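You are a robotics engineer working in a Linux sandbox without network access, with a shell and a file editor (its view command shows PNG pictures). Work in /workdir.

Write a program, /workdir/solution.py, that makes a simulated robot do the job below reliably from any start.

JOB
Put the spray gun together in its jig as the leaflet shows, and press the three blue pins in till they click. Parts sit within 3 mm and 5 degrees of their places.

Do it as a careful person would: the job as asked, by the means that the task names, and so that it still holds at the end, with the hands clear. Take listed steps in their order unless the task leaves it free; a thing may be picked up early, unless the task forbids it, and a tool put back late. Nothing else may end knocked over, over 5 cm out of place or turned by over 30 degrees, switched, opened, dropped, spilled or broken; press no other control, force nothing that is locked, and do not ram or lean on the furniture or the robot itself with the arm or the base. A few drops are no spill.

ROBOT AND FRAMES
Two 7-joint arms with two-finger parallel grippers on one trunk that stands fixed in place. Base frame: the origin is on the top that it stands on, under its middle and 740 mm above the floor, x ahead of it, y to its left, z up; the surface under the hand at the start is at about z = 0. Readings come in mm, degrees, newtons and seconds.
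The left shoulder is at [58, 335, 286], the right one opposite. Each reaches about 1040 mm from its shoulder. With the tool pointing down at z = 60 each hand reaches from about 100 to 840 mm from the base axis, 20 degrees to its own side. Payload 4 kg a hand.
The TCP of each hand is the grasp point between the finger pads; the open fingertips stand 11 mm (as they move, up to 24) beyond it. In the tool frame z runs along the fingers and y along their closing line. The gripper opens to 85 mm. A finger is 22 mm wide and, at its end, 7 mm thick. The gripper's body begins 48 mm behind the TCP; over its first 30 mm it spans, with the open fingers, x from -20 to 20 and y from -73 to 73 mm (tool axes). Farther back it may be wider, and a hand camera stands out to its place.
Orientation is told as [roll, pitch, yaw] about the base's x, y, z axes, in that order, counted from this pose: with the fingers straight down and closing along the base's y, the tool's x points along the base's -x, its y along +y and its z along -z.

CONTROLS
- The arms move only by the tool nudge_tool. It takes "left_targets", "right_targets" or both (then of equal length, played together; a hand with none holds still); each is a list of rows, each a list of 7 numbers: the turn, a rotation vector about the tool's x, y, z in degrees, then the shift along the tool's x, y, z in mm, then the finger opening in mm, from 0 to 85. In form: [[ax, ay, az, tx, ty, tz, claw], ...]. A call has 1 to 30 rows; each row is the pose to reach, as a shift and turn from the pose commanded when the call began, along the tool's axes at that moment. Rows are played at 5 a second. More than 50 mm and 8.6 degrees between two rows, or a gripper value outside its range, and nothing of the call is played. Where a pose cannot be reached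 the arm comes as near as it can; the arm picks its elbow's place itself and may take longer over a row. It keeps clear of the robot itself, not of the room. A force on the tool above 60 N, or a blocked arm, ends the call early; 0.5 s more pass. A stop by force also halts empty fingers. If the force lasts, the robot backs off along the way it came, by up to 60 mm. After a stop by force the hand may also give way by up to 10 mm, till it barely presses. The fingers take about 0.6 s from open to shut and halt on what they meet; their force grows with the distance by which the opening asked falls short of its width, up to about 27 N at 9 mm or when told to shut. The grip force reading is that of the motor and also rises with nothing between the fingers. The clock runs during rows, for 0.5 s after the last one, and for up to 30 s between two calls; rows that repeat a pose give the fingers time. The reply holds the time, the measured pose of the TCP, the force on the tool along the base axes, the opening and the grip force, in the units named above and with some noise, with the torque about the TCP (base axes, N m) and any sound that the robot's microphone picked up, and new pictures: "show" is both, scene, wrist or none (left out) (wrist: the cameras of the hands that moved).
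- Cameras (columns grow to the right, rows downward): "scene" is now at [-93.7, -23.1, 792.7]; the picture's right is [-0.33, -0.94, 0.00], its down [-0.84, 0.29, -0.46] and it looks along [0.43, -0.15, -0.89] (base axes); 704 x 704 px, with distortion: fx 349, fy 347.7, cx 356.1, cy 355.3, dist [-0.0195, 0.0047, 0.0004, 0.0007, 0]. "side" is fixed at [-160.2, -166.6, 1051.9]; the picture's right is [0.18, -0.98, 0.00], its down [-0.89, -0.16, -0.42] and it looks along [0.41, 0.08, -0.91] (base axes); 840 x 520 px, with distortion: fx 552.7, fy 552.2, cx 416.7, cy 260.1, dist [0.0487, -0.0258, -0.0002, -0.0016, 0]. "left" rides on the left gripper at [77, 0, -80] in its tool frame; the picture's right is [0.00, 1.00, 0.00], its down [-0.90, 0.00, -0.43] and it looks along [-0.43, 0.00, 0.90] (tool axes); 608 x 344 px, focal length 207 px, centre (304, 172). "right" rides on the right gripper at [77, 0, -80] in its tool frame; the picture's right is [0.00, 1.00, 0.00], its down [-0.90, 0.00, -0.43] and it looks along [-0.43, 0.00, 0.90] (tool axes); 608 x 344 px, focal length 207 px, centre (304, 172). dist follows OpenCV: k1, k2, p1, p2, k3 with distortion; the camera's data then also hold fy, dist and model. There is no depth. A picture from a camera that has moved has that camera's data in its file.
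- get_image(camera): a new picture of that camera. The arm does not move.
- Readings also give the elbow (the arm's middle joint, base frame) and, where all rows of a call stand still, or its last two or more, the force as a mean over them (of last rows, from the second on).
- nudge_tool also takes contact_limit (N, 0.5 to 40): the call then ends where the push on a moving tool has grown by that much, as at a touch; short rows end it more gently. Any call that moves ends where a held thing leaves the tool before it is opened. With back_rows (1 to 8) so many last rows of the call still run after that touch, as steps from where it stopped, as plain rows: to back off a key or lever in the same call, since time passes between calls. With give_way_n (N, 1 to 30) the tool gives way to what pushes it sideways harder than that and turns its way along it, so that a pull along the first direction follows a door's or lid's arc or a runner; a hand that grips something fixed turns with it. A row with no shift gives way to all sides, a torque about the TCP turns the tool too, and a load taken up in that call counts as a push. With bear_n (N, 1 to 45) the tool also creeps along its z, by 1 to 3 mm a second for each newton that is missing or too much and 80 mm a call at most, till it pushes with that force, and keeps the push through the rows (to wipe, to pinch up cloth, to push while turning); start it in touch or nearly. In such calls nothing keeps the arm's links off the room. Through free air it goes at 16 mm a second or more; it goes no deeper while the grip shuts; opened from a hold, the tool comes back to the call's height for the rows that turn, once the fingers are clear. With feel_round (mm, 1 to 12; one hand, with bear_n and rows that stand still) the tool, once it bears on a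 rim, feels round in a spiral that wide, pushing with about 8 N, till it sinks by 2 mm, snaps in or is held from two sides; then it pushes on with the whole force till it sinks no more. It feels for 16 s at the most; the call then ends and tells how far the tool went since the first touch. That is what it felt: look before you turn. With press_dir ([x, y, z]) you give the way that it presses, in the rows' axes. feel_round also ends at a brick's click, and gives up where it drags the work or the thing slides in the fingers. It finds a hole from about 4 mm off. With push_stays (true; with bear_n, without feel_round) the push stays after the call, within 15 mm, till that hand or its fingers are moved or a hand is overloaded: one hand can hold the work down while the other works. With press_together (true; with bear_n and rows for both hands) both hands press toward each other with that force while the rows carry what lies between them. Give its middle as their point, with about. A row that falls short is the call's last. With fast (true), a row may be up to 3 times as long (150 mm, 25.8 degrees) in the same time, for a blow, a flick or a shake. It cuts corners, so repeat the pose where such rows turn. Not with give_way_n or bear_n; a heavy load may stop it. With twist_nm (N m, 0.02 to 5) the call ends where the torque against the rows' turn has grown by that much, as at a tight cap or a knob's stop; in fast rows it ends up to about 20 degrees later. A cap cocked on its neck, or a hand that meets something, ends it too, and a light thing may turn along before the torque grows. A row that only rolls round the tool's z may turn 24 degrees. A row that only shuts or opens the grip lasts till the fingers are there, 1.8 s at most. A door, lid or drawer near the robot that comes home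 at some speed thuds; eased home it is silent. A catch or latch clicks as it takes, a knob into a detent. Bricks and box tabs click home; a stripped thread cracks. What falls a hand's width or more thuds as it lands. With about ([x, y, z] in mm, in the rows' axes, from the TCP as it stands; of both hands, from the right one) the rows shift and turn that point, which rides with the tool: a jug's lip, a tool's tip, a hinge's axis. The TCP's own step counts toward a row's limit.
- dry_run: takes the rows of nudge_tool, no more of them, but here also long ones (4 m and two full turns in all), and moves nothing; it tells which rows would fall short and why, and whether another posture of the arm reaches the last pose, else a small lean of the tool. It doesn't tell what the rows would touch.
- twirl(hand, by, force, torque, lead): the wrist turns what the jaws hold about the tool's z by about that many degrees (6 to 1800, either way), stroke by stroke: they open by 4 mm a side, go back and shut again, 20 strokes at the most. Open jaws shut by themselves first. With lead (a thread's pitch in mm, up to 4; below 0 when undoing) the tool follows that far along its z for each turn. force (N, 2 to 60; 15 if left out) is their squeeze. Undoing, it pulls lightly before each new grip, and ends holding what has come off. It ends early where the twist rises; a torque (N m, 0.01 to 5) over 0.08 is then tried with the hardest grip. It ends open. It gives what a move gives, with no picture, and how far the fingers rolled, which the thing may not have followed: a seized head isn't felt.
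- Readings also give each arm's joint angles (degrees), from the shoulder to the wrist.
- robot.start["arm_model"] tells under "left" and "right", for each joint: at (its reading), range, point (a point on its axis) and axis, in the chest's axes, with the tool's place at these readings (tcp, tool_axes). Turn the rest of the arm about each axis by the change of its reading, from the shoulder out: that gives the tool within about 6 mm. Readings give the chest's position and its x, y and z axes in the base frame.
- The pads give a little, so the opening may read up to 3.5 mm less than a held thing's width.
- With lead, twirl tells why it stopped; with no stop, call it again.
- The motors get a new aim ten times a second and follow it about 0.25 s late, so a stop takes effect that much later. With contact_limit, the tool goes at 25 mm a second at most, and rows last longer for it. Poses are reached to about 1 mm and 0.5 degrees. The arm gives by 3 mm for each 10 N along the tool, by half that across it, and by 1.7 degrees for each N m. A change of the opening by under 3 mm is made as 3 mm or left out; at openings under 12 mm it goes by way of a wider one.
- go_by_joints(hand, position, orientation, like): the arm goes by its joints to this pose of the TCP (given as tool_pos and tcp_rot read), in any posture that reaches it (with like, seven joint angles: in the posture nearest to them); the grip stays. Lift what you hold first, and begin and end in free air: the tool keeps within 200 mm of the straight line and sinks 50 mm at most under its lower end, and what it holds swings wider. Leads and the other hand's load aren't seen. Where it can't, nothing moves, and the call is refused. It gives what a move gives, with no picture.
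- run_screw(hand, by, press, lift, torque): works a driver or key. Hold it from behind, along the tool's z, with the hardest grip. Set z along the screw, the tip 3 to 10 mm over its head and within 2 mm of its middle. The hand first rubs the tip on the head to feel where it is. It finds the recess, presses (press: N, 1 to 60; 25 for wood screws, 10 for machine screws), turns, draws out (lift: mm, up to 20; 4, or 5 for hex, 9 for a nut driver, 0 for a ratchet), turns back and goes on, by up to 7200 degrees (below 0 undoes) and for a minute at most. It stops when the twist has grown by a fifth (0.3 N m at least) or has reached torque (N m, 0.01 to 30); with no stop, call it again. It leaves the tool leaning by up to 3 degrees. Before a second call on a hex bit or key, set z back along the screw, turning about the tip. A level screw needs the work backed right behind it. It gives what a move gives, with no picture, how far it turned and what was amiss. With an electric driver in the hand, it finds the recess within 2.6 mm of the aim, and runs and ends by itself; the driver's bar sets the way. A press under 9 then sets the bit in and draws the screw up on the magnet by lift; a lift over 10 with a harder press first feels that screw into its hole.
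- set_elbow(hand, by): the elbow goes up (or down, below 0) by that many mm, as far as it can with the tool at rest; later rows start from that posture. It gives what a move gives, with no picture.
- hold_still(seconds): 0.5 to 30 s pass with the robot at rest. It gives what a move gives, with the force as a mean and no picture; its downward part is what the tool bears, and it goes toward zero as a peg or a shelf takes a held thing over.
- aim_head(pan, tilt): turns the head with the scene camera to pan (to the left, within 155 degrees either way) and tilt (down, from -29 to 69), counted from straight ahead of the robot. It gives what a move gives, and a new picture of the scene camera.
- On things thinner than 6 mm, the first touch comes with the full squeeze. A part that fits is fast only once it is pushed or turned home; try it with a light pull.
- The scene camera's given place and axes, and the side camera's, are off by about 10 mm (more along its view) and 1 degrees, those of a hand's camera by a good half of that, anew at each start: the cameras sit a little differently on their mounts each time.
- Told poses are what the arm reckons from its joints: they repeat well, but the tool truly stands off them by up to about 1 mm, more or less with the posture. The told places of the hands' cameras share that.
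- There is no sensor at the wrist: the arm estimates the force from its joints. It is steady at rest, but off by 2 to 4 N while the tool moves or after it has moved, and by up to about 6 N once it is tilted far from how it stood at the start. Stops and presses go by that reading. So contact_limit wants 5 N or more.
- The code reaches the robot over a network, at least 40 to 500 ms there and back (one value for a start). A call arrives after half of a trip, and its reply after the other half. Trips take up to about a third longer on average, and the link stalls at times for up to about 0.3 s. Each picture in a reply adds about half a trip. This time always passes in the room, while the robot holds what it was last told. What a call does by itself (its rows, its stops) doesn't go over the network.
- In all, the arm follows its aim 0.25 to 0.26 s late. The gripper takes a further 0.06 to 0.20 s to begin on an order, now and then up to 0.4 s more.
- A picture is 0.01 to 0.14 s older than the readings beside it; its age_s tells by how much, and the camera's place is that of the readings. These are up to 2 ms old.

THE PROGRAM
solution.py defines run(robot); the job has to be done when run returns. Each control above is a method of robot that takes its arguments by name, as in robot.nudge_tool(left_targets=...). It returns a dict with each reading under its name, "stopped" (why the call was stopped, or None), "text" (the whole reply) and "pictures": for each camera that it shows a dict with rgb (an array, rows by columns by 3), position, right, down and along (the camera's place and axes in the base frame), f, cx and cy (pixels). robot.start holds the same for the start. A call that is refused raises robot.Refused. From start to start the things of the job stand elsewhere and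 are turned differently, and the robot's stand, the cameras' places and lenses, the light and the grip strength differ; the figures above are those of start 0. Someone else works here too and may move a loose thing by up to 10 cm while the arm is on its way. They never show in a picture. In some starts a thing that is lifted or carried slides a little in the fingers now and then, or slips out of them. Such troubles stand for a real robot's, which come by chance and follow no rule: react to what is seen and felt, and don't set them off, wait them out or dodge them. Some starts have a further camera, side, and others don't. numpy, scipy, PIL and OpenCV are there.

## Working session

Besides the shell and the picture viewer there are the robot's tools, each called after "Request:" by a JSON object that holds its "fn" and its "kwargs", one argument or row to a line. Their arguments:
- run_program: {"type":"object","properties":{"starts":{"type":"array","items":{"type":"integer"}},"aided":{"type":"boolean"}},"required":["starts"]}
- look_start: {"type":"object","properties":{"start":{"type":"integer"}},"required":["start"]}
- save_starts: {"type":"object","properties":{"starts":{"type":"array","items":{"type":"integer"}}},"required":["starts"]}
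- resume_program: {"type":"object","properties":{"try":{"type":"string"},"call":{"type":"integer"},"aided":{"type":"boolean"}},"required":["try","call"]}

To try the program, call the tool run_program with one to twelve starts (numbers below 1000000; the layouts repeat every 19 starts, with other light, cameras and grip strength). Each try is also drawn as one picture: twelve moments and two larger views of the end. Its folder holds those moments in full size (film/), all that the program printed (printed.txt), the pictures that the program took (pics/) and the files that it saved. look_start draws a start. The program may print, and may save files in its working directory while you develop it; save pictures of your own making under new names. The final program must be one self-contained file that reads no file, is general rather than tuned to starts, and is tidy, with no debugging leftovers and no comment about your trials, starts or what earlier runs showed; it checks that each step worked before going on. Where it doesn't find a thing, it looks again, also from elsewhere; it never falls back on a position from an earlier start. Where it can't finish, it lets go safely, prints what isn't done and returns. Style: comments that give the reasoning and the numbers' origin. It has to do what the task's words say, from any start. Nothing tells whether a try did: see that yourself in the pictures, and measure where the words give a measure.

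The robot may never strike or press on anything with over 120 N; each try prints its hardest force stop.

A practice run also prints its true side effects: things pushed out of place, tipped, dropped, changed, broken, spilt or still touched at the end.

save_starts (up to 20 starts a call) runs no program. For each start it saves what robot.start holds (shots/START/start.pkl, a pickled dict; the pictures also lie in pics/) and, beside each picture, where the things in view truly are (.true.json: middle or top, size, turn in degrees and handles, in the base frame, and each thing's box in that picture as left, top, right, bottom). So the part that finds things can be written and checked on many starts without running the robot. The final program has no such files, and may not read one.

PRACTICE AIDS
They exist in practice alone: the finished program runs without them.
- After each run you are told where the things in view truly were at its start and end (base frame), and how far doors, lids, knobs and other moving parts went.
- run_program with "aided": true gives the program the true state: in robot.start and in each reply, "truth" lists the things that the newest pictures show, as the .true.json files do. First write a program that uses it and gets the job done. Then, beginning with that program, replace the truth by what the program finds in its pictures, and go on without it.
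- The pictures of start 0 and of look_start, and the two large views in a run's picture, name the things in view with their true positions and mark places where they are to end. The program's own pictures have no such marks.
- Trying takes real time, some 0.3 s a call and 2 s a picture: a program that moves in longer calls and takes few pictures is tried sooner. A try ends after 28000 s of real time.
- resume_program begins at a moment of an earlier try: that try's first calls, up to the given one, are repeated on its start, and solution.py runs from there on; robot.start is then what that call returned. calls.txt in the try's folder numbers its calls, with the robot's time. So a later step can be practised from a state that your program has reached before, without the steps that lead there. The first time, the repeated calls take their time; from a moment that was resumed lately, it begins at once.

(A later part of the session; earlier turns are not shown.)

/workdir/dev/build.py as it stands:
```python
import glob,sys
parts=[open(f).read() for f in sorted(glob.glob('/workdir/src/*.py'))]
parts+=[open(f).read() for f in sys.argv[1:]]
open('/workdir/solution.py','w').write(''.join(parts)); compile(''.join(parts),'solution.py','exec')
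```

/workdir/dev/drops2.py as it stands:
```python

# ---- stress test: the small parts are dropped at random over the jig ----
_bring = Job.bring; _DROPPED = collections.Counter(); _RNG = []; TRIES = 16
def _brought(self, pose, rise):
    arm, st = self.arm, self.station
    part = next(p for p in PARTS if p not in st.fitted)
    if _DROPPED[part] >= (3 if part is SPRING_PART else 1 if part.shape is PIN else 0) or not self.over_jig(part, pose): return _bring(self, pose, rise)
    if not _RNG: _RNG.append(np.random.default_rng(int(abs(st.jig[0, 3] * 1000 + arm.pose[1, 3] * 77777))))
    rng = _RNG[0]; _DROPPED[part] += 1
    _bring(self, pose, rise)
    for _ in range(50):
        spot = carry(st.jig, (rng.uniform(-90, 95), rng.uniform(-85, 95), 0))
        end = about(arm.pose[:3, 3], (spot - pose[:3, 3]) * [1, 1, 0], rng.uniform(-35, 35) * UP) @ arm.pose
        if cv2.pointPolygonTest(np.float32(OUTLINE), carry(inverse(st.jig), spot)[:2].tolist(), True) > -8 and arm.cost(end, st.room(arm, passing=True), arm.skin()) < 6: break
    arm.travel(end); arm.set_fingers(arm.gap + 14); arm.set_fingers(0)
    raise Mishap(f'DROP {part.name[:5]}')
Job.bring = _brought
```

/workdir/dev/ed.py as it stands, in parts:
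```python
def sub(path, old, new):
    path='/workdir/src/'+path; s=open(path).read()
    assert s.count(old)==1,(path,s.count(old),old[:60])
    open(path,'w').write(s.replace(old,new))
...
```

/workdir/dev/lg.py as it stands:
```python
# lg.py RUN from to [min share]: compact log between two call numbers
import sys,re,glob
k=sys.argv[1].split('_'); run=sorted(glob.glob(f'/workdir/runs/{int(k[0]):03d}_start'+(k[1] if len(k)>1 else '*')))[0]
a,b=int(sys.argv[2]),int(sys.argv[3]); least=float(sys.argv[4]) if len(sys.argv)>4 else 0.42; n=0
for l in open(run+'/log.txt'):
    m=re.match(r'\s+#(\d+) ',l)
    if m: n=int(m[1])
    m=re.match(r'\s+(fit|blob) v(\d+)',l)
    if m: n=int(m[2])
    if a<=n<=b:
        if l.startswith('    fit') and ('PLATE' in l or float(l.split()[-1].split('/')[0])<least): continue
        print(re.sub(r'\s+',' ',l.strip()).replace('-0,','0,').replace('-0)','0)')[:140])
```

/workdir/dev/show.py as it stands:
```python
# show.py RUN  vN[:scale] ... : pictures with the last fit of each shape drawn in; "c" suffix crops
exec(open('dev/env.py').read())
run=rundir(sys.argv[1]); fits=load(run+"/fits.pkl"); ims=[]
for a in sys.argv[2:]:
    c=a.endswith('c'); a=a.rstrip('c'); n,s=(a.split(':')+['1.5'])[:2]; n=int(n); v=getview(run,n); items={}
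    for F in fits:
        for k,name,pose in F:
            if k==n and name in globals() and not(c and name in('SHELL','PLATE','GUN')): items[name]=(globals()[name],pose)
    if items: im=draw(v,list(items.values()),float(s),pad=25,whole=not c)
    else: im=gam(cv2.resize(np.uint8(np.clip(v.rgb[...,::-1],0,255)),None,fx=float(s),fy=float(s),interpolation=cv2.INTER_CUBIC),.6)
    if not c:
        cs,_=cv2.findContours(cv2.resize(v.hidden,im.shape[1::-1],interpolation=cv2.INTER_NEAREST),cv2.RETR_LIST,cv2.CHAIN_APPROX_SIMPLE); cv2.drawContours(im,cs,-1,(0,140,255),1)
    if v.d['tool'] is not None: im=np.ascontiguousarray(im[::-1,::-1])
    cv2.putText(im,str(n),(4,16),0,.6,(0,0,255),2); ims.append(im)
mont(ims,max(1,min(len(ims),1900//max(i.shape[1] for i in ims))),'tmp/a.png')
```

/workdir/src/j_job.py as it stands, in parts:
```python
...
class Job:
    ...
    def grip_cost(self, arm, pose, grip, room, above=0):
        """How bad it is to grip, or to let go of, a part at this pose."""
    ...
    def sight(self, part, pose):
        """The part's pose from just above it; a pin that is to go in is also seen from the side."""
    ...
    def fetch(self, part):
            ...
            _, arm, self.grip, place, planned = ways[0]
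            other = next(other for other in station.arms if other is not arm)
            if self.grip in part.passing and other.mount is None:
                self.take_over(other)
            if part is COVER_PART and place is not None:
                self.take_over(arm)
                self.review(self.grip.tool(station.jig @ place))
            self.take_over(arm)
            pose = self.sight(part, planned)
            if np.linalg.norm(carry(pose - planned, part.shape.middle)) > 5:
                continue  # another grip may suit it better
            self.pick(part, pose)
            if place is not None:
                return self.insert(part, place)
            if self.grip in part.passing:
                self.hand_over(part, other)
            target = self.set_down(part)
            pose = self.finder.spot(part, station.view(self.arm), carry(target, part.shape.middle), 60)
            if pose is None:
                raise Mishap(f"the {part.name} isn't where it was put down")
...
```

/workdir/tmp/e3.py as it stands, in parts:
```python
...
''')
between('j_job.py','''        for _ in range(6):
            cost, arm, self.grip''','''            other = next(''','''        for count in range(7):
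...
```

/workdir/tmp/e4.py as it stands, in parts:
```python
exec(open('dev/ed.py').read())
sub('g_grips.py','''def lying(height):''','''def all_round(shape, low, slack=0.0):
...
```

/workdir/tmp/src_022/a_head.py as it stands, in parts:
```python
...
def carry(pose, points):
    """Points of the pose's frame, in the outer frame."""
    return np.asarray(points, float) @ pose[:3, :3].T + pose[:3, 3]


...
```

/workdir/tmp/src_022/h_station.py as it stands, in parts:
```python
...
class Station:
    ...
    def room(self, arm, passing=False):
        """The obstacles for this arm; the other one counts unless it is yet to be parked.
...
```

```bash
cd /workdir; python3 dev/lg.py 24_35 56 92 0.99 | grep -v "^fit" | cut -c1-125; echo; python3 dev/lg.py 24_35 150 163 0.8; python3 dev/build.py dev/hooks.py dev/drops2.py
```

```text
#57 134s r go (419.0,-193.2,76.0|90,0,25) q[38,39,2,105,24,53,-143]
blob v58 coil (414.4,-233.1,19.6|[ -0. -0. -113.9]) moved [-4.7 -5.1] 0.19
sits spring False
options (376.4,-182.4,5.5|[0. 0. 0.]) 120 rD0:3.3 rD1:3.4 lD0:11.6 lD1:11.6 rub 38.4
#59 136s r go (376.3,-147.7,61.5|90,0,25) q[46,41,1,106,21,53,-150]
blob v60 coil (360.7,-66.4,5.5|[ 0. 0. -76.5]) moved [-7.2 5.4] 0.04
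blob v60 coil (458.0,-268.6,11.5|[ -0. -0. -145.5]) moved [-4.2 -0.8] 0.17
blob v60 coil (436.6,-173.5,15.5|[ -0. -0. -114.]) moved [0.2 1. ] 0.8
options (436.6,-173.5,15.5|[ -0. -0. -114.]) 0 rF93:41.0 rF85:42.5 rF90:42.9 rF77:43.6 rub 7.0
DRAG spring
#61 140s r go (386.2,-152.1,65.8|124,14,17) q[32,41,-13,105,28,56,-119]
#62 150s r go (436.5,-173.7,86.0|-69,0,0) q[-1,36,-34,111,30,42,60]
#63 152s r nu (436.5,-173.7,85.7|-69,0,0) gap 0.0 F[-2, 1, 0]
#64 156s r nu (436.8,-173.2,44.6|-69,0,0) gap 0.0 F[0, 2, 0] TOUCH
TRUTH trigger spring [437, -174, 15, -117, 180]
#65 160s r nu (437.0,-202.6,44.4|-69,0,0) gap 0.0 F[-1, 6, 2]
TRUTH trigger spring [435, -199, 15, -117, 149]
#66 163s r nu (436.1,-203.9,87.5|-69,0,0) gap 85.3 F[0, 2, -3]
TRUTH trigger spring [434, -201, 15, -117, 150]
dragged from (436.6,-173.5,15.5|[ -0. -0. -114.]) to (430.7,-201.5,15.5|[ -0. -0. -114.])
options (430.7,-201.5,15.5|[ -0. -0. -114.]) 120 rD1:6.7 rD0:7.5 lD1:14.7 lD0:14.7 rub 0.9
#67 166s r go (430.1,-236.3,71.9|-90,0,25) q[-30,39,-34,119,-10,28,102]
blob v68 coil (433.4,-201.2,15.5|[ -0. -0. -115.5]) moved [0.3 0.1] 0.71
blob v68 coil (433.5,-201.1,15.5|[ -0. -0. -115.5]) moved [-1. -2.6] 0.71
options (433.4,-201.2,15.5|[ -0. -0. -115.5]) 0 rD1:14.4 rD0:15.0 lD1:22.3 lD0:22.3 rub 3.9
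#69 171s r go (435.1,-212.9,76.6|257,0,-3) q[18,32,-1,114,5,36,54]
#70 173s r go (439.5,-189.0,81.6|245,0,-30) q[40,47,13,89,8,70,31]
blob v71 coil (432.5,-201.4,15.5|[ -0. -0. -118.5]) moved [-0.9 -0.1] 0.61
#72 178s r nu (434.0,-197.9,38.6|242,0,-30) gap 19.7 F[0, 3, 0]
#73 179s r nu (434.0,-197.8,38.6|242,0,-30) gap 10.8 F[0, 3, 0]
#74 181s r nu (434.5,-197.5,76.3|242,0,-30) gap 10.8 F[-2, 6, -1] off[ 0.9 -0.1 -0.3]
TRUTH trigger spring [433, -200, 53, -118, 150]
#75 184s r go (283.9,-71.6,76.1|176,0,-30) q[44,42,16,105,-29,65,-14] off[ 0.9 0.5 -0.5]
TRUTH trigger spring [281, -72, 53, 177, 150]
#76 186s r go (222.6,-21.2,76.7|150,0,-30) q[49,36,15,120,-49,51,-25] off[ 1.9 -0.1 -0.4]
TRUTH trigger spring [221, -20, 53, 150, 149]
#77 190s r nu (223.2,-21.6,29.2|150,0,-30) gap 10.8 F[-4, 0, 1] off[ 1. -0.2 -0.5]
TRUTH trigger spring [221, -20, 6, 150, 149]
lower spring short 0.1
#78 191s r nu (223.2,-21.6,29.2|150,0,-30) gap 16.5 F[-4, 0, 1] off[ 1.5 -0.2 0.4]
#79 194s r nu (231.0,-26.7,71.8|150,0,-30) gap 85.3 F[-2, 1, -2]
blob v80 coil (220.3,-19.4,5.5|[ 0. 0. -28.5]) moved [-0.3 -0.1] 0.67
blob v80 (229.2,-24.8,12.5|[-10.6 -89.5 -10.6]) moved [ 2.2 -1.9] 0.45
options (220.3,-19.4,5.5|[ 0. 0. -28.5]) 0 rD0:4.8 rD1:4.8 lD1:11.1 lD0:11.1 rub 0.0
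#81 198s r go (220.7,-19.3,71.9|152,0,0) q[77,29,20,123,-19,31,-72]
blob v82 coil (220.2,-20.2,5.5|[ 0. 0. -25.5]) moved [-0.2 -0.8] 0.73
#83 202s r nu (219.7,-20.1,27.4|154,0,0) gap 18.4 F[-2, 2, 1]
#84 204s r nu (219.7,-20.1,27.4|154,0,0) gap 10.8 F[-2, 2, 1]
TRUTH trigger spring [221, -21, 6, 154, 151]
#85 206s r nu (220.2,-20.4,74.8|154,0,0) gap 10.8 F[-2, 1, -3] off[ 0.5 0.2 -0.1]
TRUTH trigger spring [221, -21, 53, 154, 151]
#86 212s r go (390.8,-198.7,73.9|253,0,0) q[7,30,-19,122,18,31,34] off[ 0.3 -0.1 -1. ]
TRUTH trigger spring [391, -198, 53, -107, 152]
#87 213s r go (419.3,-228.0,74.8|270,0,0) q[-9,35,-35,118,33,37,42] off[ 0.6 0.7 -0.1]
TRUTH trigger spring [420, -227, 53, -90, 151]
#89 217s r nu (419.2,-229.1,42.5|270,0,0) gap 10.5 F[-2, 1, 2] off[ 0.7 -0.2 -0.4]
TRUTH trigger spring [419, -228, 21, -90, 151]
lower spring short -0.3
#90 218s r nu (419.2,-229.1,42.4|-90,0,0) gap 16.5 F[-2, 0, 2] off[0.7 0.8 0.5]
#91 221s r nu (418.7,-228.9,87.4|-90,0,0) gap 85.3 F[-2, 3, 0]
blob v92 coil (419.6,-228.9,19.8|[ 0. 0. -89.9]) moved [ 0.3 -0.2] 0.79
sits spring True
===== valve at call 92
options (446.0,-57.9,9.5|[ 0. 0. -85.5]) 120 rD0:0.5 lD0:10.9 rF1:13.5 rF6:13.6 rub 30.4

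#150 382s l go (386.3,-205.6,94.2|158,9,4) q[50,49,-12,73,5,50,-38]
#151 385s l go (364.2,-212.7,95.1|90,0,25) q[31,50,-39,90,30,29,12]
#154 390s l go (391.6,-229.8,94.7|105,0,35) q[30,50,-40,97,71,16,-40]
#155 393s l go (419.8,-246.4,94.0|120,0,45) q[23,63,-59,102,122,41,-90]
#156 396s l go (446.4,-263.4,94.1|135,0,55) q[39,58,-39,102,136,48,-127]
#158 398s l go (416.2,-336.5,72.4|136,0,55) q[61,58,-16,90,128,36,-137]
#159 399s l go (401.6,-373.4,61.6|135,0,55) q[70,60,-4,83,121,29,-138]
fit v157 PIN+PIN [ 2.5 0.5 0.4 -1.3 -5.2] 0.89/27 0.86/36
fit v160 PIN [ 2.2 1.1 -0. -1.3 0. ] 0.89/35
#161 404s l nu (412.9,-380.4,37.3|134,0,59) gap 25.7 F[-2, -1, 1] TOUCH
Setback: the fingers don't get down to the pin 1.
#162 405s l nu (412.7,-380.5,37.7|134,0,60) gap 31.6 F[-1, -1, 1]
#163 408s l nu (401.9,-368.7,73.5|134,0,60) gap 85.3 F[-2, 0, 0]
===== pin 1 at call 163
options (420.5,-387.9,5.7|[ 0. 0. -45.8]) 120 lD1:14.6 rF2:18.5 rF3:18.5 rF12:19.0 rub 3.4
```

```bash
cd /workdir; python3 dev/lg.py 24_35 132 149 0.95 | grep -v "^fit" | cut -c1-125; python3 dev/lg.py 24_35 163 172 0.95 | cut -c1-125;  python3 dev/show.py 24_35 157:1.4 160:1.4
```

```text
#132 327s r go (438.3,-244.1,73.7|79,9,2) q[33,39,32,107,-25,52,-89] off[ 0.9 0.1 -0.6]
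TRUTH push pin [433, -254, 55, 24, 98]
#133 329s r go (409.2,-296.6,73.7|121,13,-8) q[5,36,1,108,-2,51,-61] off[ 0.8 0. -1. ]
TRUTH push pin [409, -305, 54, 22, 87]
#134 332s r go (393.4,-365.5,73.8|185,-3,-15) q[-27,39,-30,110,21,52,-10] off[ 0.7 0.1 -1. ]
TRUTH push pin [398, -364, 53, 13, 81]
#135 335s r go (410.9,-438.6,69.3|244,-1,-5) q[-42,38,-40,117,42,43,38] UNLIKE[-55,40,-49,116,44,44,68] stopped (right hand):
TRUTH push pin [415, -472, 6, -3, 89]
#136 337s r nu (410.9,-437.6,119.6|244,-1,-5) gap 0.0 F[-3, 2, 0]
TRUTH push pin [415, -472, 6, -5, 90]
TRAVEL FAILED 131 (420.0,-469.0,73.5|270,0,0) stopped (right hand): the held thing left the tool
Setback: stopped (right hand): the held thing left the tool.
#137 338s r nu (410.8,-437.5,119.5|244,-1,-5) gap 5.9 F[-3, 2, 0]
#138 341s r nu (411.4,-437.1,164.4|244,-1,-5) gap 85.3 F[-1, 2, 0]
===== pin 1 at call 138
options (400.4,-430.8,5.8|[0. 0. 0.]) 120 rF2:13.5 rF3:13.5 rF12:14.5 rF48:14.5 rub 0.0
#139 345s r go (396.9,-460.6,64.4|240,0,25) q[-73,44,-45,120,11,29,87]
TRUTH push pin [427, -401, 6, -136, 90]
TRUTH push pin [430, -398, 6, -136, 90]
options (418.6,-389.5,6.6|[ 2.1 5.2 -44.4]) 0 lD0:10.2 lD1:10.6 rF2:13.6 rF3:13.6 rub 0.1
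#141 349s r go (172.7,-640.5,339.8|200,0,0) q[-136,21,-88,96,21,84,66]
#143 355s l go (287.5,168.3,238.5|178,-6,-6) q[103,19,84,115,-15,71,-10]
#144 361s l go (381.3,-218.1,154.6|60,0,25) q[54,46,12,72,-38,61,92]
#146 370s l go (330.4,-156.9,94.9|180,0,25) q[99,48,43,94,-12,38,-61]
#148 375s l go (436.0,-191.0,91.0|-60,0,-5) q[70,56,36,65,-34,64,-154]
#163 408s l nu (401.9,-368.7,73.5|134,0,60) gap 85.3 F[-2, 0, 0]
===== pin 1 at call 163
options (420.5,-387.9,5.7|[ 0. 0. -45.8]) 120 lD1:14.6 rF2:18.5 rF3:18.5 rF12:19.0 rub 3.4
#164 414s l go (409.4,-368.4,67.6|125,0,37) q[50,62,-33,70,74,31,-62]
#165 416s l go (412.3,-367.8,64.5|120,0,25) q[52,66,-32,54,43,45,-26]
fit v166 PIN [-0.1 0. 0. 0.2 -1.1] 1.00/38
options (420.5,-387.4,6.4|[ 1.8 4.1 -46.3]) 0 lD1:13.1 rF3:18.4 rF2:18.4 rF48:18.9 rub 0.0
#167 422s l go (458.1,-266.5,102.1|134,0,48) q[43,52,-29,96,121,31,-118]
#169 425s l go (406.4,-373.0,64.4|134,0,48) q[69,58,-2,79,98,19,-115]
fit v168 PIN+PIN [ 0.8 -1.1 0.7 0.1 -7.3] 0.79/29 0.95/37
fit v170 PIN [ 0.7 -0.7 -0. 0.5 -0. ] 0.97/37
#171 430s l nu (414.4,-381.6,24.2|134,0,52) gap 25.1 F[1, -1, 0]
#172 431s l nu (414.3,-381.6,24.2|134,0,52) gap 11.6 F[1, -1, 0]
```

View /workdir/tmp/a.png

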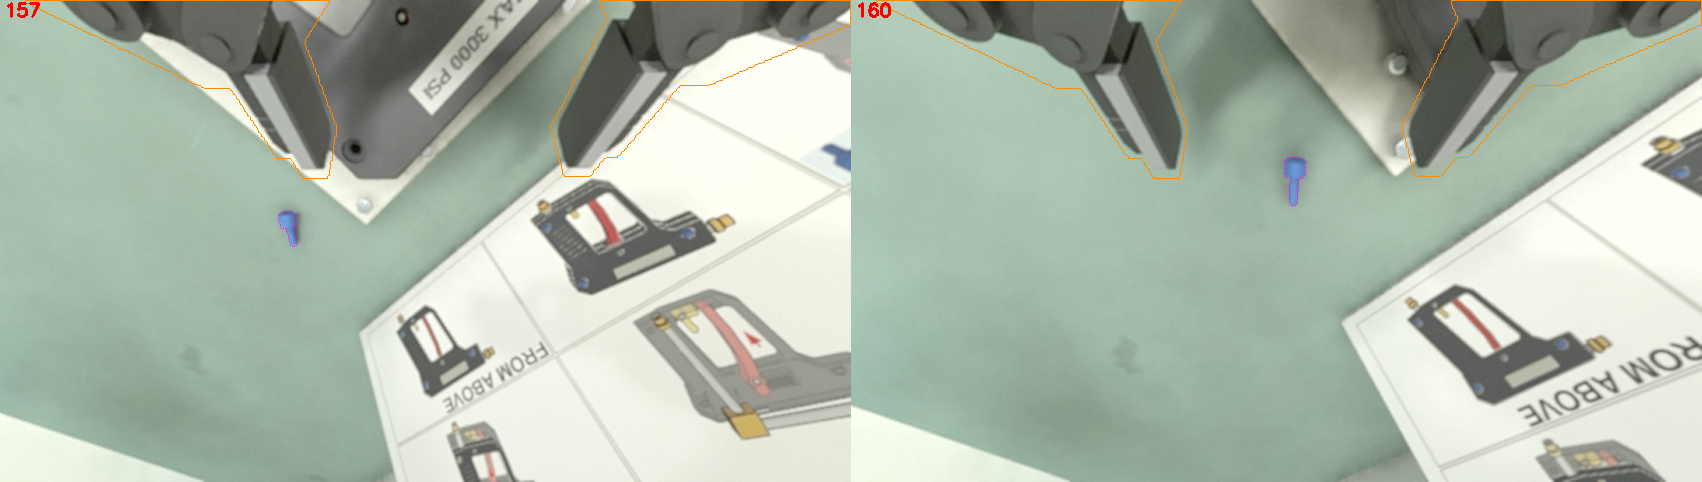

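```bash
cd /workdir; cat > tmp/e5.py <<'E'
exec(open('dev/ed.py').read())
sub('j_job.py','''            pose = self.sight(part, planned)
            if np.linalg.norm(carry(pose - planned, part.shape.middle)) > 5:
                continue  # another grip may suit it better
''','''            pose, room = self.sight(part, planned), station.room(arm)
            if self.grip_cost(arm, pose, self.grip, room) > self.grip_cost(arm, planned, self.grip, room) + 3:
                continue  # another grip may suit it better
''')
E
python3 tmp/e5.py; python3 dev/build.py dev/hooks.py dev/drops2.py
```

```text
(no output)
```

Request:
{"fn": "run_program", "kwargs": {
  "starts": [38,39,40,41,42,43],
  "aided": true
}}

```text
start 38: the program ran to its end; ended at 1351 s after 453 calls; force stops 0; side effects: sg shell was pushed out of place; picture: runs/025_start38/film.png
truly, at the start (base frame, mm): safety catch middle [162.0, -141.0, 10.0], turned 101.0 degrees; trigger middle [322.0, 221.0, 10.0], turned 88.0 degrees; gun valve middle [471.0, 55.0, 10.0], turned -91.0 degrees; gun cover middle [264.0, -448.0, 7.0], turned 7.0 degrees; trigger spring middle [507.0, 131.0, 25.0], turned -95.0 degrees; push pin middle [326.0, 29.0, 6.0], turned -3.0 degrees; push pin middle [101.0, 185.0, 6.0], turned 50.0 degrees; push pin middle [112.0, 46.0, 6.0], turned -118.0 degrees; leaflet middle [609.0, -291.0, 133.0], turned -85.0 degrees; gun shell middle [364.0, -199.0, 20.0], turned -90.0 degrees; pump manifold middle [440.0, 330.0, 28.0], turned -90.0 degrees; parts block middle [485.0, 133.0, 11.0], turned -95.0 degrees; plunger seal middle [340.0, 277.0, 5.0], turned -90.0 degrees; plunger seal middle [340.0, 341.0, 5.0], turned -90.0 degrees; brass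 ring middle [270.0, 277.0, 5.0], turned -90.0 degrees; brass ring middle [270.0, 341.0, 5.0], turned -90.0 degrees
truly, at the end (base frame, mm): safety catch middle [319.0, -151.0, 23.0], turned -79.0 degrees; trigger middle [380.0, -131.0, 24.0], turned -96.0 degrees; gun valve middle [471.0, 55.0, 10.0], turned -91.0 degrees; gun cover middle [264.0, -448.0, 7.0], turned 7.0 degrees; trigger spring middle [325.0, -255.0, 12.0], turned -77.0 degrees; push pin middle [326.0, 29.0, 6.0], turned -3.0 degrees; push pin middle [101.0, 185.0, 6.0], turned 50.0 degrees; push pin middle [112.0, 46.0, 6.0], turned -118.0 degrees; ceramic plunger middle [340.0, 851.0, 20.0], turned -90.0 degrees; brass ring middle [270.0, 405.0, 5.0], turned -90.0 degrees; plunger seal middle [340.0, 405.0, 5.0], turned -90.0 degrees
#70 DROP sprin. | #76 DRAG spring | #83 DRAG spring | #91 DRAG spring | #108 the fingers don't get down to the spring. | #118 the fingers don't get down to the spring. | #144 DRAG spring | #171 DRAG spring | #201 the fingers don't get down to the spring. | #207 DRAG spring | #235 DROP sprin. | #258 DROP sprin. | #264 DRAG spring | #272 DRAG spring | #279 DRAG spring | #305 the spring can't be brought into a good grip. | #311 DRAG spring | #318 DRAG spring | #325 DRAG spring | #336 the fingers didn't close on the spring. | #342 DRAG spring | #358 the fingers didn't close on the spring. | #372 the fingers didn't close on the spring. | #383 the fingers didn't close on the spring. | #399 the fingers didn't close on the spring. | #409 the fingers didn't close on the spring. | #423 the fingers didn't close on the spring. | #435 the fingers didn't close on the spring. | #450 the fingers didn't close on the spring. | #453 Not done: spring, valve, cover, pin 1, pin 2,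 pin 3 [1351s]

start 39: the program ran to its end; ended at 1834 s after 620 calls; force stops 0; side effects: none; picture: runs/025_start39/film.png
truly, at the start (base frame, mm): safety catch middle [218.0, 65.0, 10.0], turned -68.0 degrees; trigger middle [349.0, 30.0, 10.0], turned -89.0 degrees; gun valve middle [377.0, 45.0, 10.0], turned -90.0 degrees; gun cover middle [242.0, -554.0, 7.0], turned 96.0 degrees; trigger spring middle [407.0, 121.0, 25.0], turned -92.0 degrees; push pin middle [430.0, 193.0, 6.0], turned -41.0 degrees; push pin middle [233.0, -106.0, 6.0], turned 68.0 degrees; push pin middle [173.0, 174.0, 6.0], turned -48.0 degrees; leaflet middle [603.0, -239.0, 133.0], turned -87.0 degrees; gun shell middle [364.0, -199.0, 20.0], turned -90.0 degrees; pump manifold middle [440.0, 330.0, 28.0], turned -90.0 degrees; parts block middle [385.0, 122.0, 11.0], turned -92.0 degrees; plunger seal middle [340.0, 277.0, 5.0], turned -90.0 degrees; plunger seal middle [340.0, 341.0, 5.0], turned -90.0 degrees; brass ring middle [270.0, 277.0, 5.0], turned -90.0 degrees; plunger seal middle [340.0, 405.0, 5.0], turned -90.0 degrees
truly, at the end (base frame, mm): safety catch middle [300.0, -231.0, 19.0], turned -108.0 degrees; trigger middle [354.0, -198.0, 20.0], turned -91.0 degrees; gun valve middle [349.0, -178.0, 20.0], turned -90.0 degrees; gun cover middle [242.0, -554.0, 7.0], turned 96.0 degrees; trigger spring middle [419.0, -179.0, 20.0], turned 90.0 degrees; push pin middle [430.0, 193.0, 6.0], turned -41.0 degrees; push pin middle [233.0, -106.0, 6.0], turned 68.0 degrees; push pin middle [173.0, 174.0, 6.0], turned -48.0 degrees; ceramic plunger middle [340.0, 793.0, 20.0], turned -90.0 degrees; ceramic plunger middle [340.0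, 851.0, 20.0], turned -90.0 degrees; brass ring middle [270.0, 405.0, 5.0], turned -90.0 degrees; plunger seal middle [340.0, 405.0, 5.0], turned -90.0 degrees
G spring | #256 DRAG spring | #270 the spring isn't where it was. | #275 DRAG spring | #285 DRAG spring | #292 DRAG spring | #320 the spring isn't where it was. | #325 DRAG spring | #334 DRAG spring | #341 DRAG spring | #353 the fingers don't get down to the spring. | #359 DRAG spring | #367 DRAG spring | #397 DROP sprin. | #417 DROP sprin. | #452 stopped (right hand): the held thing left the tool. | #462 the safety catch has shifted. | #471 the safety catch isn't where it was. | #481 the safety catch isn't where it was. | #489 the safety catch isn't where it was. | #498 the safety catch isn't where it was. | #509 the safety catch isn't where it was. | #518 the safety catch isn't where it was. | #529 the safety catch isn't where it was. | #538 the safety catch isn't where it was. | #549 the safety catch isn't where it was. | #558 the safety catch isn't where it was. | #569 the safety catch isn't where it was. | #578 the safety catch isn't where it was. | #589 the safety catch isn't where it was. | #598 the safety catch isn't where it was. | #609 the safety catch isn't where it was. | #618 the safety catch isn't where it was. | #620 Not done: safety catch, cover, pin 1, pin 2, pin 3 [1834s]

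start 40: the program ran to its end; ended at 5358 s after 1955 calls; force stops 0; side effects: none; picture: runs/025_start40/film.png
truly, at the start (base frame, mm): safety catch middle [184.0, 5.0, 10.0], turned -108.0 degrees; trigger middle [502.0, -62.0, 10.0], turned 2.0 degrees; gun valve middle [377.0, 95.0, 10.0], turned -90.0 degrees; gun cover middle [315.0, -458.0, 7.0], turned 113.0 degrees; trigger spring middle [373.0, 127.0, 25.0], turned -109.0 degrees; push pin middle [93.0, 79.0, 6.0], turned 55.0 degrees; push pin middle [191.0, 238.0, 6.0], turned 106.0 degrees; push pin middle [168.0, -136.0, 6.0], turned 172.0 degrees; pump manifold middle [440.0, 380.0, 28.0], turned -90.0 degrees; plunger seal middle [340.0, 327.0, 5.0], turned -90.0 degrees; plunger seal middle [340.0, 391.0, 5.0], turned -90.0 degrees; gun shell middle [364.0, -149.0, 20.0], turned -90.0 degrees; brass ring middle [270.0, 327.0, 5.0], turned -90.0 degrees; plunger seal middle [340.0, 455.0, 5.0], turned -90.0 degrees; brass ring middle [270.0, 391.0, 5.0], turned -90.0 degrees; parts block middle [352.0, 134.0, 11.0], turned -109.0 degrees
truly, at the end (base frame, mm): safety catch middle [298.0, -176.0, 19.0], turned -91.0 degrees; trigger middle [355.0, -148.0, 20.0], turned -90.0 degrees; gun valve middle [377.0, 95.0, 10.0], turned -90.0 degrees; gun cover middle [315.0, -458.0, 7.0], turned 113.0 degrees; trigger spring middle [307.0, -146.0, 34.0], turned 105.0 degrees; push pin middle [93.0, 79.0, 6.0], turned 55.0 degrees; push pin middle [191.0, 238.0, 6.0], turned 106.0 degrees; push pin middle [168.0, -136.0, 6.0], turned 172.0 degrees; ceramic plunger middle [340.0, 785.0, 20.0], turned -90.0 degrees; brass ring middle [270.0, 455.0, 5.0], turned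 -90.0 degrees; ceramic plunger middle [340.0, 843.0, 20.0], turned -90.0 degrees; plunger seal middle [340.0, 455.0, 5.0], turned -90.0 degrees; brass ring middle [270.0, 391.0, 5.0], turned -90.0 degrees; ceramic plunger middle [340.0, 901.0, 20.0], turned -90.0 degrees
#55 DROP sprin. | #80 DROP sprin. | #121 DROP sprin. | #263 the spring isn't to be seen. | #404 the spring isn't to be seen. | #545 the spring isn't to be seen. | #684 the spring isn't to be seen. | #824 the spring isn't to be seen. | #964 the spring isn't to be seen. | #1103 the spring isn't to be seen. | #1240 the spring isn't to be seen. | #1380 the spring isn't to be seen. | #1521 the spring isn't to be seen. | #1662 the spring isn't to be seen. | #1805 the spring isn't to be seen. | #1949 the spring isn't to be seen. | #1952 Not done: spring, valve, cover, pin 1, pin 2, pin 3 [5358s]

start 41: the program ran to its end; ended at 5809 s after 1989 calls; force stops 0; side effects: tp plunger1 tipped; tp plunger1 was pushed out of place; picture: runs/025_start41/film.png
truly, at the start (base frame, mm): safety catch middle [226.0, -46.0, 10.0], turned -39.0 degrees; trigger middle [192.0, -191.0, 10.0], turned 160.0 degrees; gun valve middle [374.0, 78.0, 10.0], turned -92.0 degrees; gun cover middle [205.0, -502.0, 7.0], turned 14.0 degrees; trigger spring middle [359.0, 107.0, 25.0], turned -108.0 degrees; push pin middle [380.0, -59.0, 6.0], turned -135.0 degrees; push pin middle [325.0, 216.0, 6.0], turned 153.0 degrees; push pin middle [166.0, 78.0, 6.0], turned 174.0 degrees; parts block middle [338.0, 114.0, 11.0], turned -108.0 degrees; leaflet middle [610.0, -220.0, 133.0], turned -94.0 degrees; pump manifold middle [440.0, 330.0, 28.0], turned -90.0 degrees; gun shell middle [364.0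, -199.0, 20.0], turned -90.0 degrees; plunger seal middle [340.0, 277.0, 5.0], turned -90.0 degrees; brass ring middle [270.0, 277.0, 5.0], turned -90.0 degrees; plunger seal middle [340.0, 341.0, 5.0], turned -90.0 degrees; brass ring middle [270.0, 341.0, 5.0], turned -90.0 degrees
truly, at the end (base frame, mm): safety catch middle [298.0, -226.0, 19.0], turned -91.0 degrees; trigger middle [354.0, -199.0, 20.0], turned -91.0 degrees; gun valve middle [374.0, 78.0, 10.0], turned -92.0 degrees; gun cover middle [205.0, -502.0, 7.0], turned 14.0 degrees; trigger spring middle [369.0, -136.0, 19.0], turned 43.0 degrees; push pin middle [308.0, -29.0, 6.0], turned -38.0 degrees; push pin middle [325.0, 216.0, 6.0], turned 153.0 degrees; push pin middle [166.0, 78.0, 6.0], turned 174.0 degrees; ceramic plunger middle [340.0, 851.0, 20.0], turned -90.0 degrees; brass ring middle [270.0, 405.0, 5.0], turned -90.0 degrees; plunger seal middle [340.0, 405.0, 5.0], turned -90.0 degrees
#68 DROP sprin. | #94 DROP sprin. | #236 the spring isn't to be seen. | #380 the spring isn't to be seen. | #514 the spring isn't to be seen. | #656 the spring isn't to be seen. | #788 no hand can take the spring as it lies. | #920 the spring isn't to be seen. | #1059 the spring isn't to be seen. | #1191 the spring isn't to be seen. | #1325 the spring isn't to be seen. | #1457 the spring isn't to be seen. | #1590 the spring isn't to be seen. | #1722 the spring isn't to be seen. | #1856 the spring isn't to be seen. | #1988 the spring isn't to be seen. | #1989 Not done: spring, valve, cover, pin 1, pin 2, pin 3 [5809s]

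start 42: the program ran to its end; ended at 4550 s after 1343 calls; force stops 0; side effects: none; picture: runs/025_start42/film.png
truly, at the start (base frame, mm): safety catch middle [122.0, 219.0, 10.0], turned 76.0 degrees; trigger middle [340.0, 42.0, 10.0], turned -77.0 degrees; gun valve middle [377.0, 95.0, 10.0], turned -90.0 degrees; gun cover middle [295.0, -458.0, 7.0], turned 172.0 degrees; trigger spring middle [414.0, 173.0, 25.0], turned -87.0 degrees; push pin middle [163.0, -131.0, 6.0], turned 63.0 degrees; push pin middle [101.0, 118.0, 6.0], turned 128.0 degrees; push pin middle [377.0, 274.0, 6.0], turned -67.0 degrees; pump manifold middle [440.0, 380.0, 28.0], turned -90.0 degrees; leaflet middle [602.0, -133.0, 133.0], turned -90.0 degrees; plunger seal middle [340.0, 327.0, 5.0], turned -90.0 degrees; plunger seal middle [340.0, 391.0, 5.0], turned -90.0 degrees; gun shell middle [364.0, -149.0, 20.0], turned -90.0 degrees; parts block middle [392.0, 172.0, 11.0], turned -87.0 degrees; brass ring middle [270.0, 327.0, 5.0], turned -90.0 degrees; plunger seal middle [340.0, 455.0, 5.0], turned -90.0 degrees
truly, at the end (base frame, mm): safety catch middle [294.0, -174.0, 20.0], turned -69.0 degrees; trigger middle [354.0, -153.0, 20.0], turned -85.0 degrees; gun valve middle [348.0, -128.0, 20.0], turned -90.0 degrees; gun cover middle [363.0, -149.0, 27.0], turned -90.0 degrees; trigger spring middle [419.0, -129.0, 20.0], turned 90.0 degrees; push pin middle [422.0, -75.0, 26.0], turned 44.0 degrees; push pin middle [368.0, -123.0, 11.0], turned 76.0 degrees; push pin middle [428.0, -211.0, 26.0], turned -146.0 degrees; ceramic plunger middle [340.0, 785.0, 20.0], turned -90.0 degrees; brass ring middle [270.0, 455.0, 5.0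], turned -90.0 degrees; ceramic plunger middle [340.0, 843.0, 20.0], turned -90.0 degrees; plunger seal middle [340.0, 455.0, 5.0], turned -90.0 degrees; brass ring middle [270.0, 391.0, 5.0], turned -90.0 degrees; ceramic plunger middle [340.0, 901.0, 20.0], turned -90.0 degrees
26 the fingers don't get down to the pin 3. | #934 DRAG pin 3 | #942 DRAG pin 3 | #952 DRAG pin 3 | #964 the fingers don't get down to the pin 3. | #972 DRAG pin 3 | #979 DRAG pin 3 | #986 DRAG pin 3 | #1001 the fingers don't get down to the pin 3. | #1010 DRAG pin 3 | #1017 DRAG pin 3 | #1025 DRAG pin 3 | #1040 the fingers don't get down to the pin 3. | #1048 DRAG pin 3 | #1056 DRAG pin 3 | #1076 DRAG pin 3 | #1089 the fingers don't get down to the pin 3. | #1095 DRAG pin 3 | #1102 DRAG pin 3 | #1112 DRAG pin 3 | #1123 the fingers don't get down to the pin 3. | #1131 DRAG pin 3 | #1141 DRAG pin 3 | #1162 DRAG pin 3 | #1173 the pin 3 isn't where it was. | #1179 DRAG pin 3 | #1186 DRAG pin 3 | #1194 DRAG pin 3 | #1207 the fingers don't get down to the pin 3. | #1213 DRAG pin 3 | #1223 DRAG pin 3 | #1230 DRAG pin 3 | #1240 the pin 3 isn't where it was. | #1246 DRAG pin 3 | #1254 DRAG pin 3 | #1265 DRAG pin 3 | #1275 the fingers don't get down to the pin 3. | #1283 DRAG pin 3 | #1293 DRAG pin 3 | #1301 DRAG pin 3 | #1309 no hand can take the pin 3 as it lies. | #1316 DRAG pin 3 | #1323 DRAG pin 3 | #1330 DRAG pin 3 | #1337 no hand can take the pin 3 as it lies. | #1339 Not done: pin 3 [4550s]

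start 43: the program ran to its end; ended at 1866 s after 641 calls; force stops 0; side effects: none; picture: runs/025_start43/film.png
truly, at the start (base frame, mm): safety catch middle [355.0, 234.0, 10.0], turned -20.0 degrees; trigger middle [109.0, -8.0, 10.0], turned -30.0 degrees; gun valve middle [327.0, 95.0, 10.0], turned -90.0 degrees; gun cover middle [285.0, -426.0, 7.0], turned -117.0 degrees; trigger spring middle [335.0, 111.0, 25.0], turned -64.0 degrees; push pin middle [230.0, 250.0, 6.0], turned 161.0 degrees; push pin middle [182.0, -34.0, 6.0], turned 121.0 degrees; push pin middle [463.0, 244.0, 6.0], turned -93.0 degrees; leaflet middle [551.0, -78.0, 133.0], turned -92.0 degrees; pump manifold middle [390.0, 380.0, 28.0], turned -90.0 degrees; gun shell middle [314.0, -149.0, 20.0], turned -90.0 degrees; leaflet middle [579.0, 620.0, 133.0], turned -90.0 degrees; parts block middle [315.0, 102.0, 11.0], turned -64.0 degrees; plunger seal middle [290.0, 327.0, 5.0], turned -90.0 degrees; plunger seal middle [290.0, 391.0, 5.0], turned -90.0 degrees; plunger seal middle [290.0, 455.0, 5.0], turned -90.0 degrees
truly, at the end (base frame, mm): safety catch middle [245.0, -173.0, 20.0], turned -69.0 degrees; trigger middle [305.0, -154.0, 20.0], turned -85.0 degrees; gun valve middle [327.0, 95.0, 10.0], turned -90.0 degrees; gun cover middle [285.0, -426.0, 7.0], turned -117.0 degrees; trigger spring middle [327.0, -129.0, 11.0], turned 19.0 degrees; push pin middle [230.0, 250.0, 6.0], turned 161.0 degrees; push pin middle [182.0, -34.0, 6.0], turned 121.0 degrees; push pin middle [463.0, 244.0, 6.0], turned -93.0 degrees; ceramic plunger middle [290.0, 785.0, 20.0], turned -90.0 degrees; brass ring middle [220.0, 455.0, 5.0], turned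 -90.0 degrees; ceramic plunger middle [290.0, 843.0, 20.0], turned -90.0 degrees; plunger seal middle [290.0, 455.0, 5.0], turned -90.0 degrees; brass ring middle [220.0, 391.0, 5.0], turned -90.0 degrees; ceramic plunger middle [290.0, 901.0, 20.0], turned -90.0 degrees; plunger seal middle [290.0, 391.0, 5.0], turned -90.0 degrees
isn't where it was. | #234 DRAG spring | #244 DRAG spring | #251 DRAG spring | #267 the fingers don't get down to the spring. | #273 DRAG spring | #283 DRAG spring | #290 DRAG spring | #303 the spring isn't where it was. | #309 DRAG spring | #317 DRAG spring | #326 DRAG spring | #339 the fingers don't get down to the spring. | #345 DRAG spring | #352 DRAG spring | #359 DRAG spring | #373 the spring isn't where it was. | #379 DRAG spring | #386 DRAG spring | #398 DRAG spring | #412 the fingers don't get down to the spring. | #420 DRAG spring | #428 DRAG spring | #436 DRAG spring | #447 the fingers don't get down to the spring. | #455 DRAG spring | #462 DRAG spring | #470 DRAG spring | #482 the spring isn't where it was. | #489 DRAG spring | #496 DRAG spring | #505 DRAG spring | #515 the fingers don't get down to the spring. | #524 DRAG spring | #532 DRAG spring | #543 DRAG spring | #556 the fingers don't get down to the spring. | #562 DRAG spring | #573 DRAG spring | #585 DRAG spring | #602 the fingers don't get down to the spring. | #608 DRAG spring | #615 DRAG spring | #625 DRAG spring | #638 the spring isn't where it was. | #640 Not done: spring, valve, cover, pin 1, pin 2, pin 3 [1866s]
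```

```bash
cd /workdir; python3 dev/lg.py 25_40 121 128 0.99 | grep -E "blob|TRUTH" | cut -c1-100 | head -8; python3 dev/lg.py 25_41 92 101 0.99 | grep -E "blob|TRUTH" | cut -c1-100 | head -8;  python3 dev/lg.py 25_39 459 481 0.2 | grep -vE " go " | cut -c1-120 | head -32; ls runs/025_start40/v12* runs/025_start41/v09* runs/025_start41/v10* | tr '\n' ' ' | sed 's/runs.025_start//g'
```

```text
blob v125 coil (420.4,-123.5,19.8|[ 0. 0. -15.2]) moved [0.7 4.7] 0.31
blob v127 coil (308.9,-144.4,11.5|[ -0. -0. -121.5]) moved [2.4 5.3] 0.37
blob v127 coil (293.7,-242.4,11.5|[ 0. 0. -58.5]) moved [2.7 1.9] 0.16
TRUTH trigger spring [392, -158, 53, -92, 124]
TRUTH trigger spring [370, -135, 19, 35, 89]
TRUTH trigger spring [369, -136, 19, 43, 90]
blob v98 coil (418.3,-174.8,19.6|[ -0. -0. -171.3]) moved [-1.3 4.6] 0.36
fit v460 CATCH [ 0.8 -3.7 0. 0. -0. -17.2] 0.65/55
sits safety catch False
fit v462 CATCH [ 2. -4.1 0. 0. -0. -17.3] 0.92/65
sits safety catch False
Setback: the safety catch has shifted.
===== safety catch at call 462
fit v464 CATCH [ 2. -4.1 0. -0. -0. -17.4] 0.94/65
sits safety catch False
options (285.7,-233.3,9.5|[ -0. -0. -90.1]) 120 lD2:16.4 lD0:23.6 rD0:25.2 rD1:26.4 rub 1.2
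fit v468 CATCH [ 0.5 1.3 0. -0. 0. 11.6] 0.20/80
fit v468 CATCH [ 2.8 1.2 1.1 -7.5 17.1 13.8] 0.39/83
fit v468 CATCH [ 0.3 0. -0. -0. 0. 0.2] 0.39/82
fit v468 CATCH [ 0.6 0.3 -0. 0. -0. 1.7] 0.46/68
fit v468 CATCH [ 1.1 0.4 -0.4 1.5 0.9 0.5] 0.41/69
fit v468 CATCH [-2.2 1.4 -0. -0. 0. -3.3] 0.30/74
fit v468 CATCH [ 1.3 0.7 0.1 -4. -14.2 -1.8] 0.29/70
fit v468 CATCH [ 1.2 -1.6 0. -0. -0. -9. ] 0.28/57
fit v468 CATCH [ 0.3 -1.5 0.5 -2. -4.6 -15. ] 0.39/69
fit v468 CATCH [-2.5 -0.2 -0. 0. 0. 0.3] 0.29/65
fit v468 CATCH [-0.6 -1.7 0.5 7.9 5.7 3.7] 0.36/78
fit v468 CATCH [-0.7 -0.8 -0.3 -6.1 8.9 22.8] 0.30/93
fit v468 CATCH [ 0. -0. -0. 0. -0. 0.5] 0.30/92
fit v468 CATCH [-2.2 0.1 -0. 0. 0. -0.2] 0.23/78
fit v468 CATCH [-1.4 1.1 2.3 5.8 15.1 -2.1] 0.37/75
fit v468 CATCH [-0. 0.1 0. 0. 0. 0.1] 0.40/75
fit v468 CATCH [-0.5 -0.6 0. 0. 0. 2.5] 0.64/64
fit v468 CATCH [-0.5 -0.2 1.4 2.6 1.3 2.5] 0.65/66
options (285.4,-233.6,29.0|[ -17.3 -179.2 -0. ]) 0 lF103:37.4 rF103:40.2 rD0:inf rD1:inf rub 4.1
fit v471 CATCH [-0.4 -0.5 0. -0. 0. 5.1] 0.39/66
fit v468 CATCH+CATCH [0. 0.3 0.9 2.3 1.5 1.9] 0.66/65 0.38/66
fit v471 CATCH [-0. -0. -0. -0. -0. 1.6] 0.42/65
Setback: the safety catch isn't where it was.
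40/v1202.pkl 40/v1205.pkl 40/v1211.pkl 40/v1215.pkl 40/v1218.pkl 40/v1221.pkl 40/v1225.pkl 40/v1227.pkl 40/v1230.pkl 40/v1234.pkl 40/v1236.pkl 40/v1240.pkl 40/v1243.pkl 40/v1245.pkl 40/v1247.pkl 40/v125.pkl 40/v1251.pkl 40/v1253.pkl 40/v1255.pkl 40/v1258.pkl 40/v1260.pkl 40/v1262.pkl 40/v1266.pkl 40/v127.pkl 40/v1271.pkl 40/v1275.pkl 40/v1278.pkl 40/v1280.pkl 40/v1288.pkl 40/v129.pkl 40/v1294.pkl 41/v098.pkl 41/v1001.pkl 41/v1006.pkl 41/v1012.pkl 41/v1017.pkl 41/v1021.pkl 41/v1027.pkl 41/v1032.pkl 41/v1034.pkl 41/v1037.pkl 41/v1039.pkl 41/v104.pkl 41/v1043.pkl 41/v1047.pkl 41/v1050.pkl 41/v1052.pkl 41/v1055.pkl 41/v1059.pkl 41/v1063.pkl 41/v1067.pkl 41/v1071.pkl 41/v1073.pkl 41/v1075.pkl 41/v1078.pkl 41/v108.pkl 41/v1081.pkl 41/v1083.pkl 41/v1088.pkl 41/v1094.pkl 41/v1097.pkl 
```

```bash
cd /workdir; ls; wc -l src/*.py; du -sh runs/* | tail -20; df -h . | tail -1
```

```text
dev
pics
runs
shots
solution.py
src
start0
tmp
    73 src/a_head.py
   255 src/b_vision.py
   112 src/c_parts.py
   130 src/d_body.py
   120 src/e_room.py
   264 src/f_arm.py
   187 src/g_grips.py
   238 src/h_station.py
   233 src/i_find.py
   544 src/j_job.py
  2156 total
139M	runs/020_start27
259M	runs/020_start28
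24M	runs/021_start27
223M	runs/022_start29
122M	runs/022_start30
169M	runs/022_start31
189M	runs/022_start32
168M	runs/022_start33
129M	runs/022_start34
215M	runs/022_start35
162M	runs/022_start36
208M	runs/022_start37
37M	runs/023_start35
144M	runs/024_start35
603M	runs/025_start38
720M	runs/025_start39
1.3G	runs/025_start40
1.4G	runs/025_start41
1.4G	runs/025_start42
393M	runs/025_start43
/dev/vda        252G   15G   67G  18% /
```

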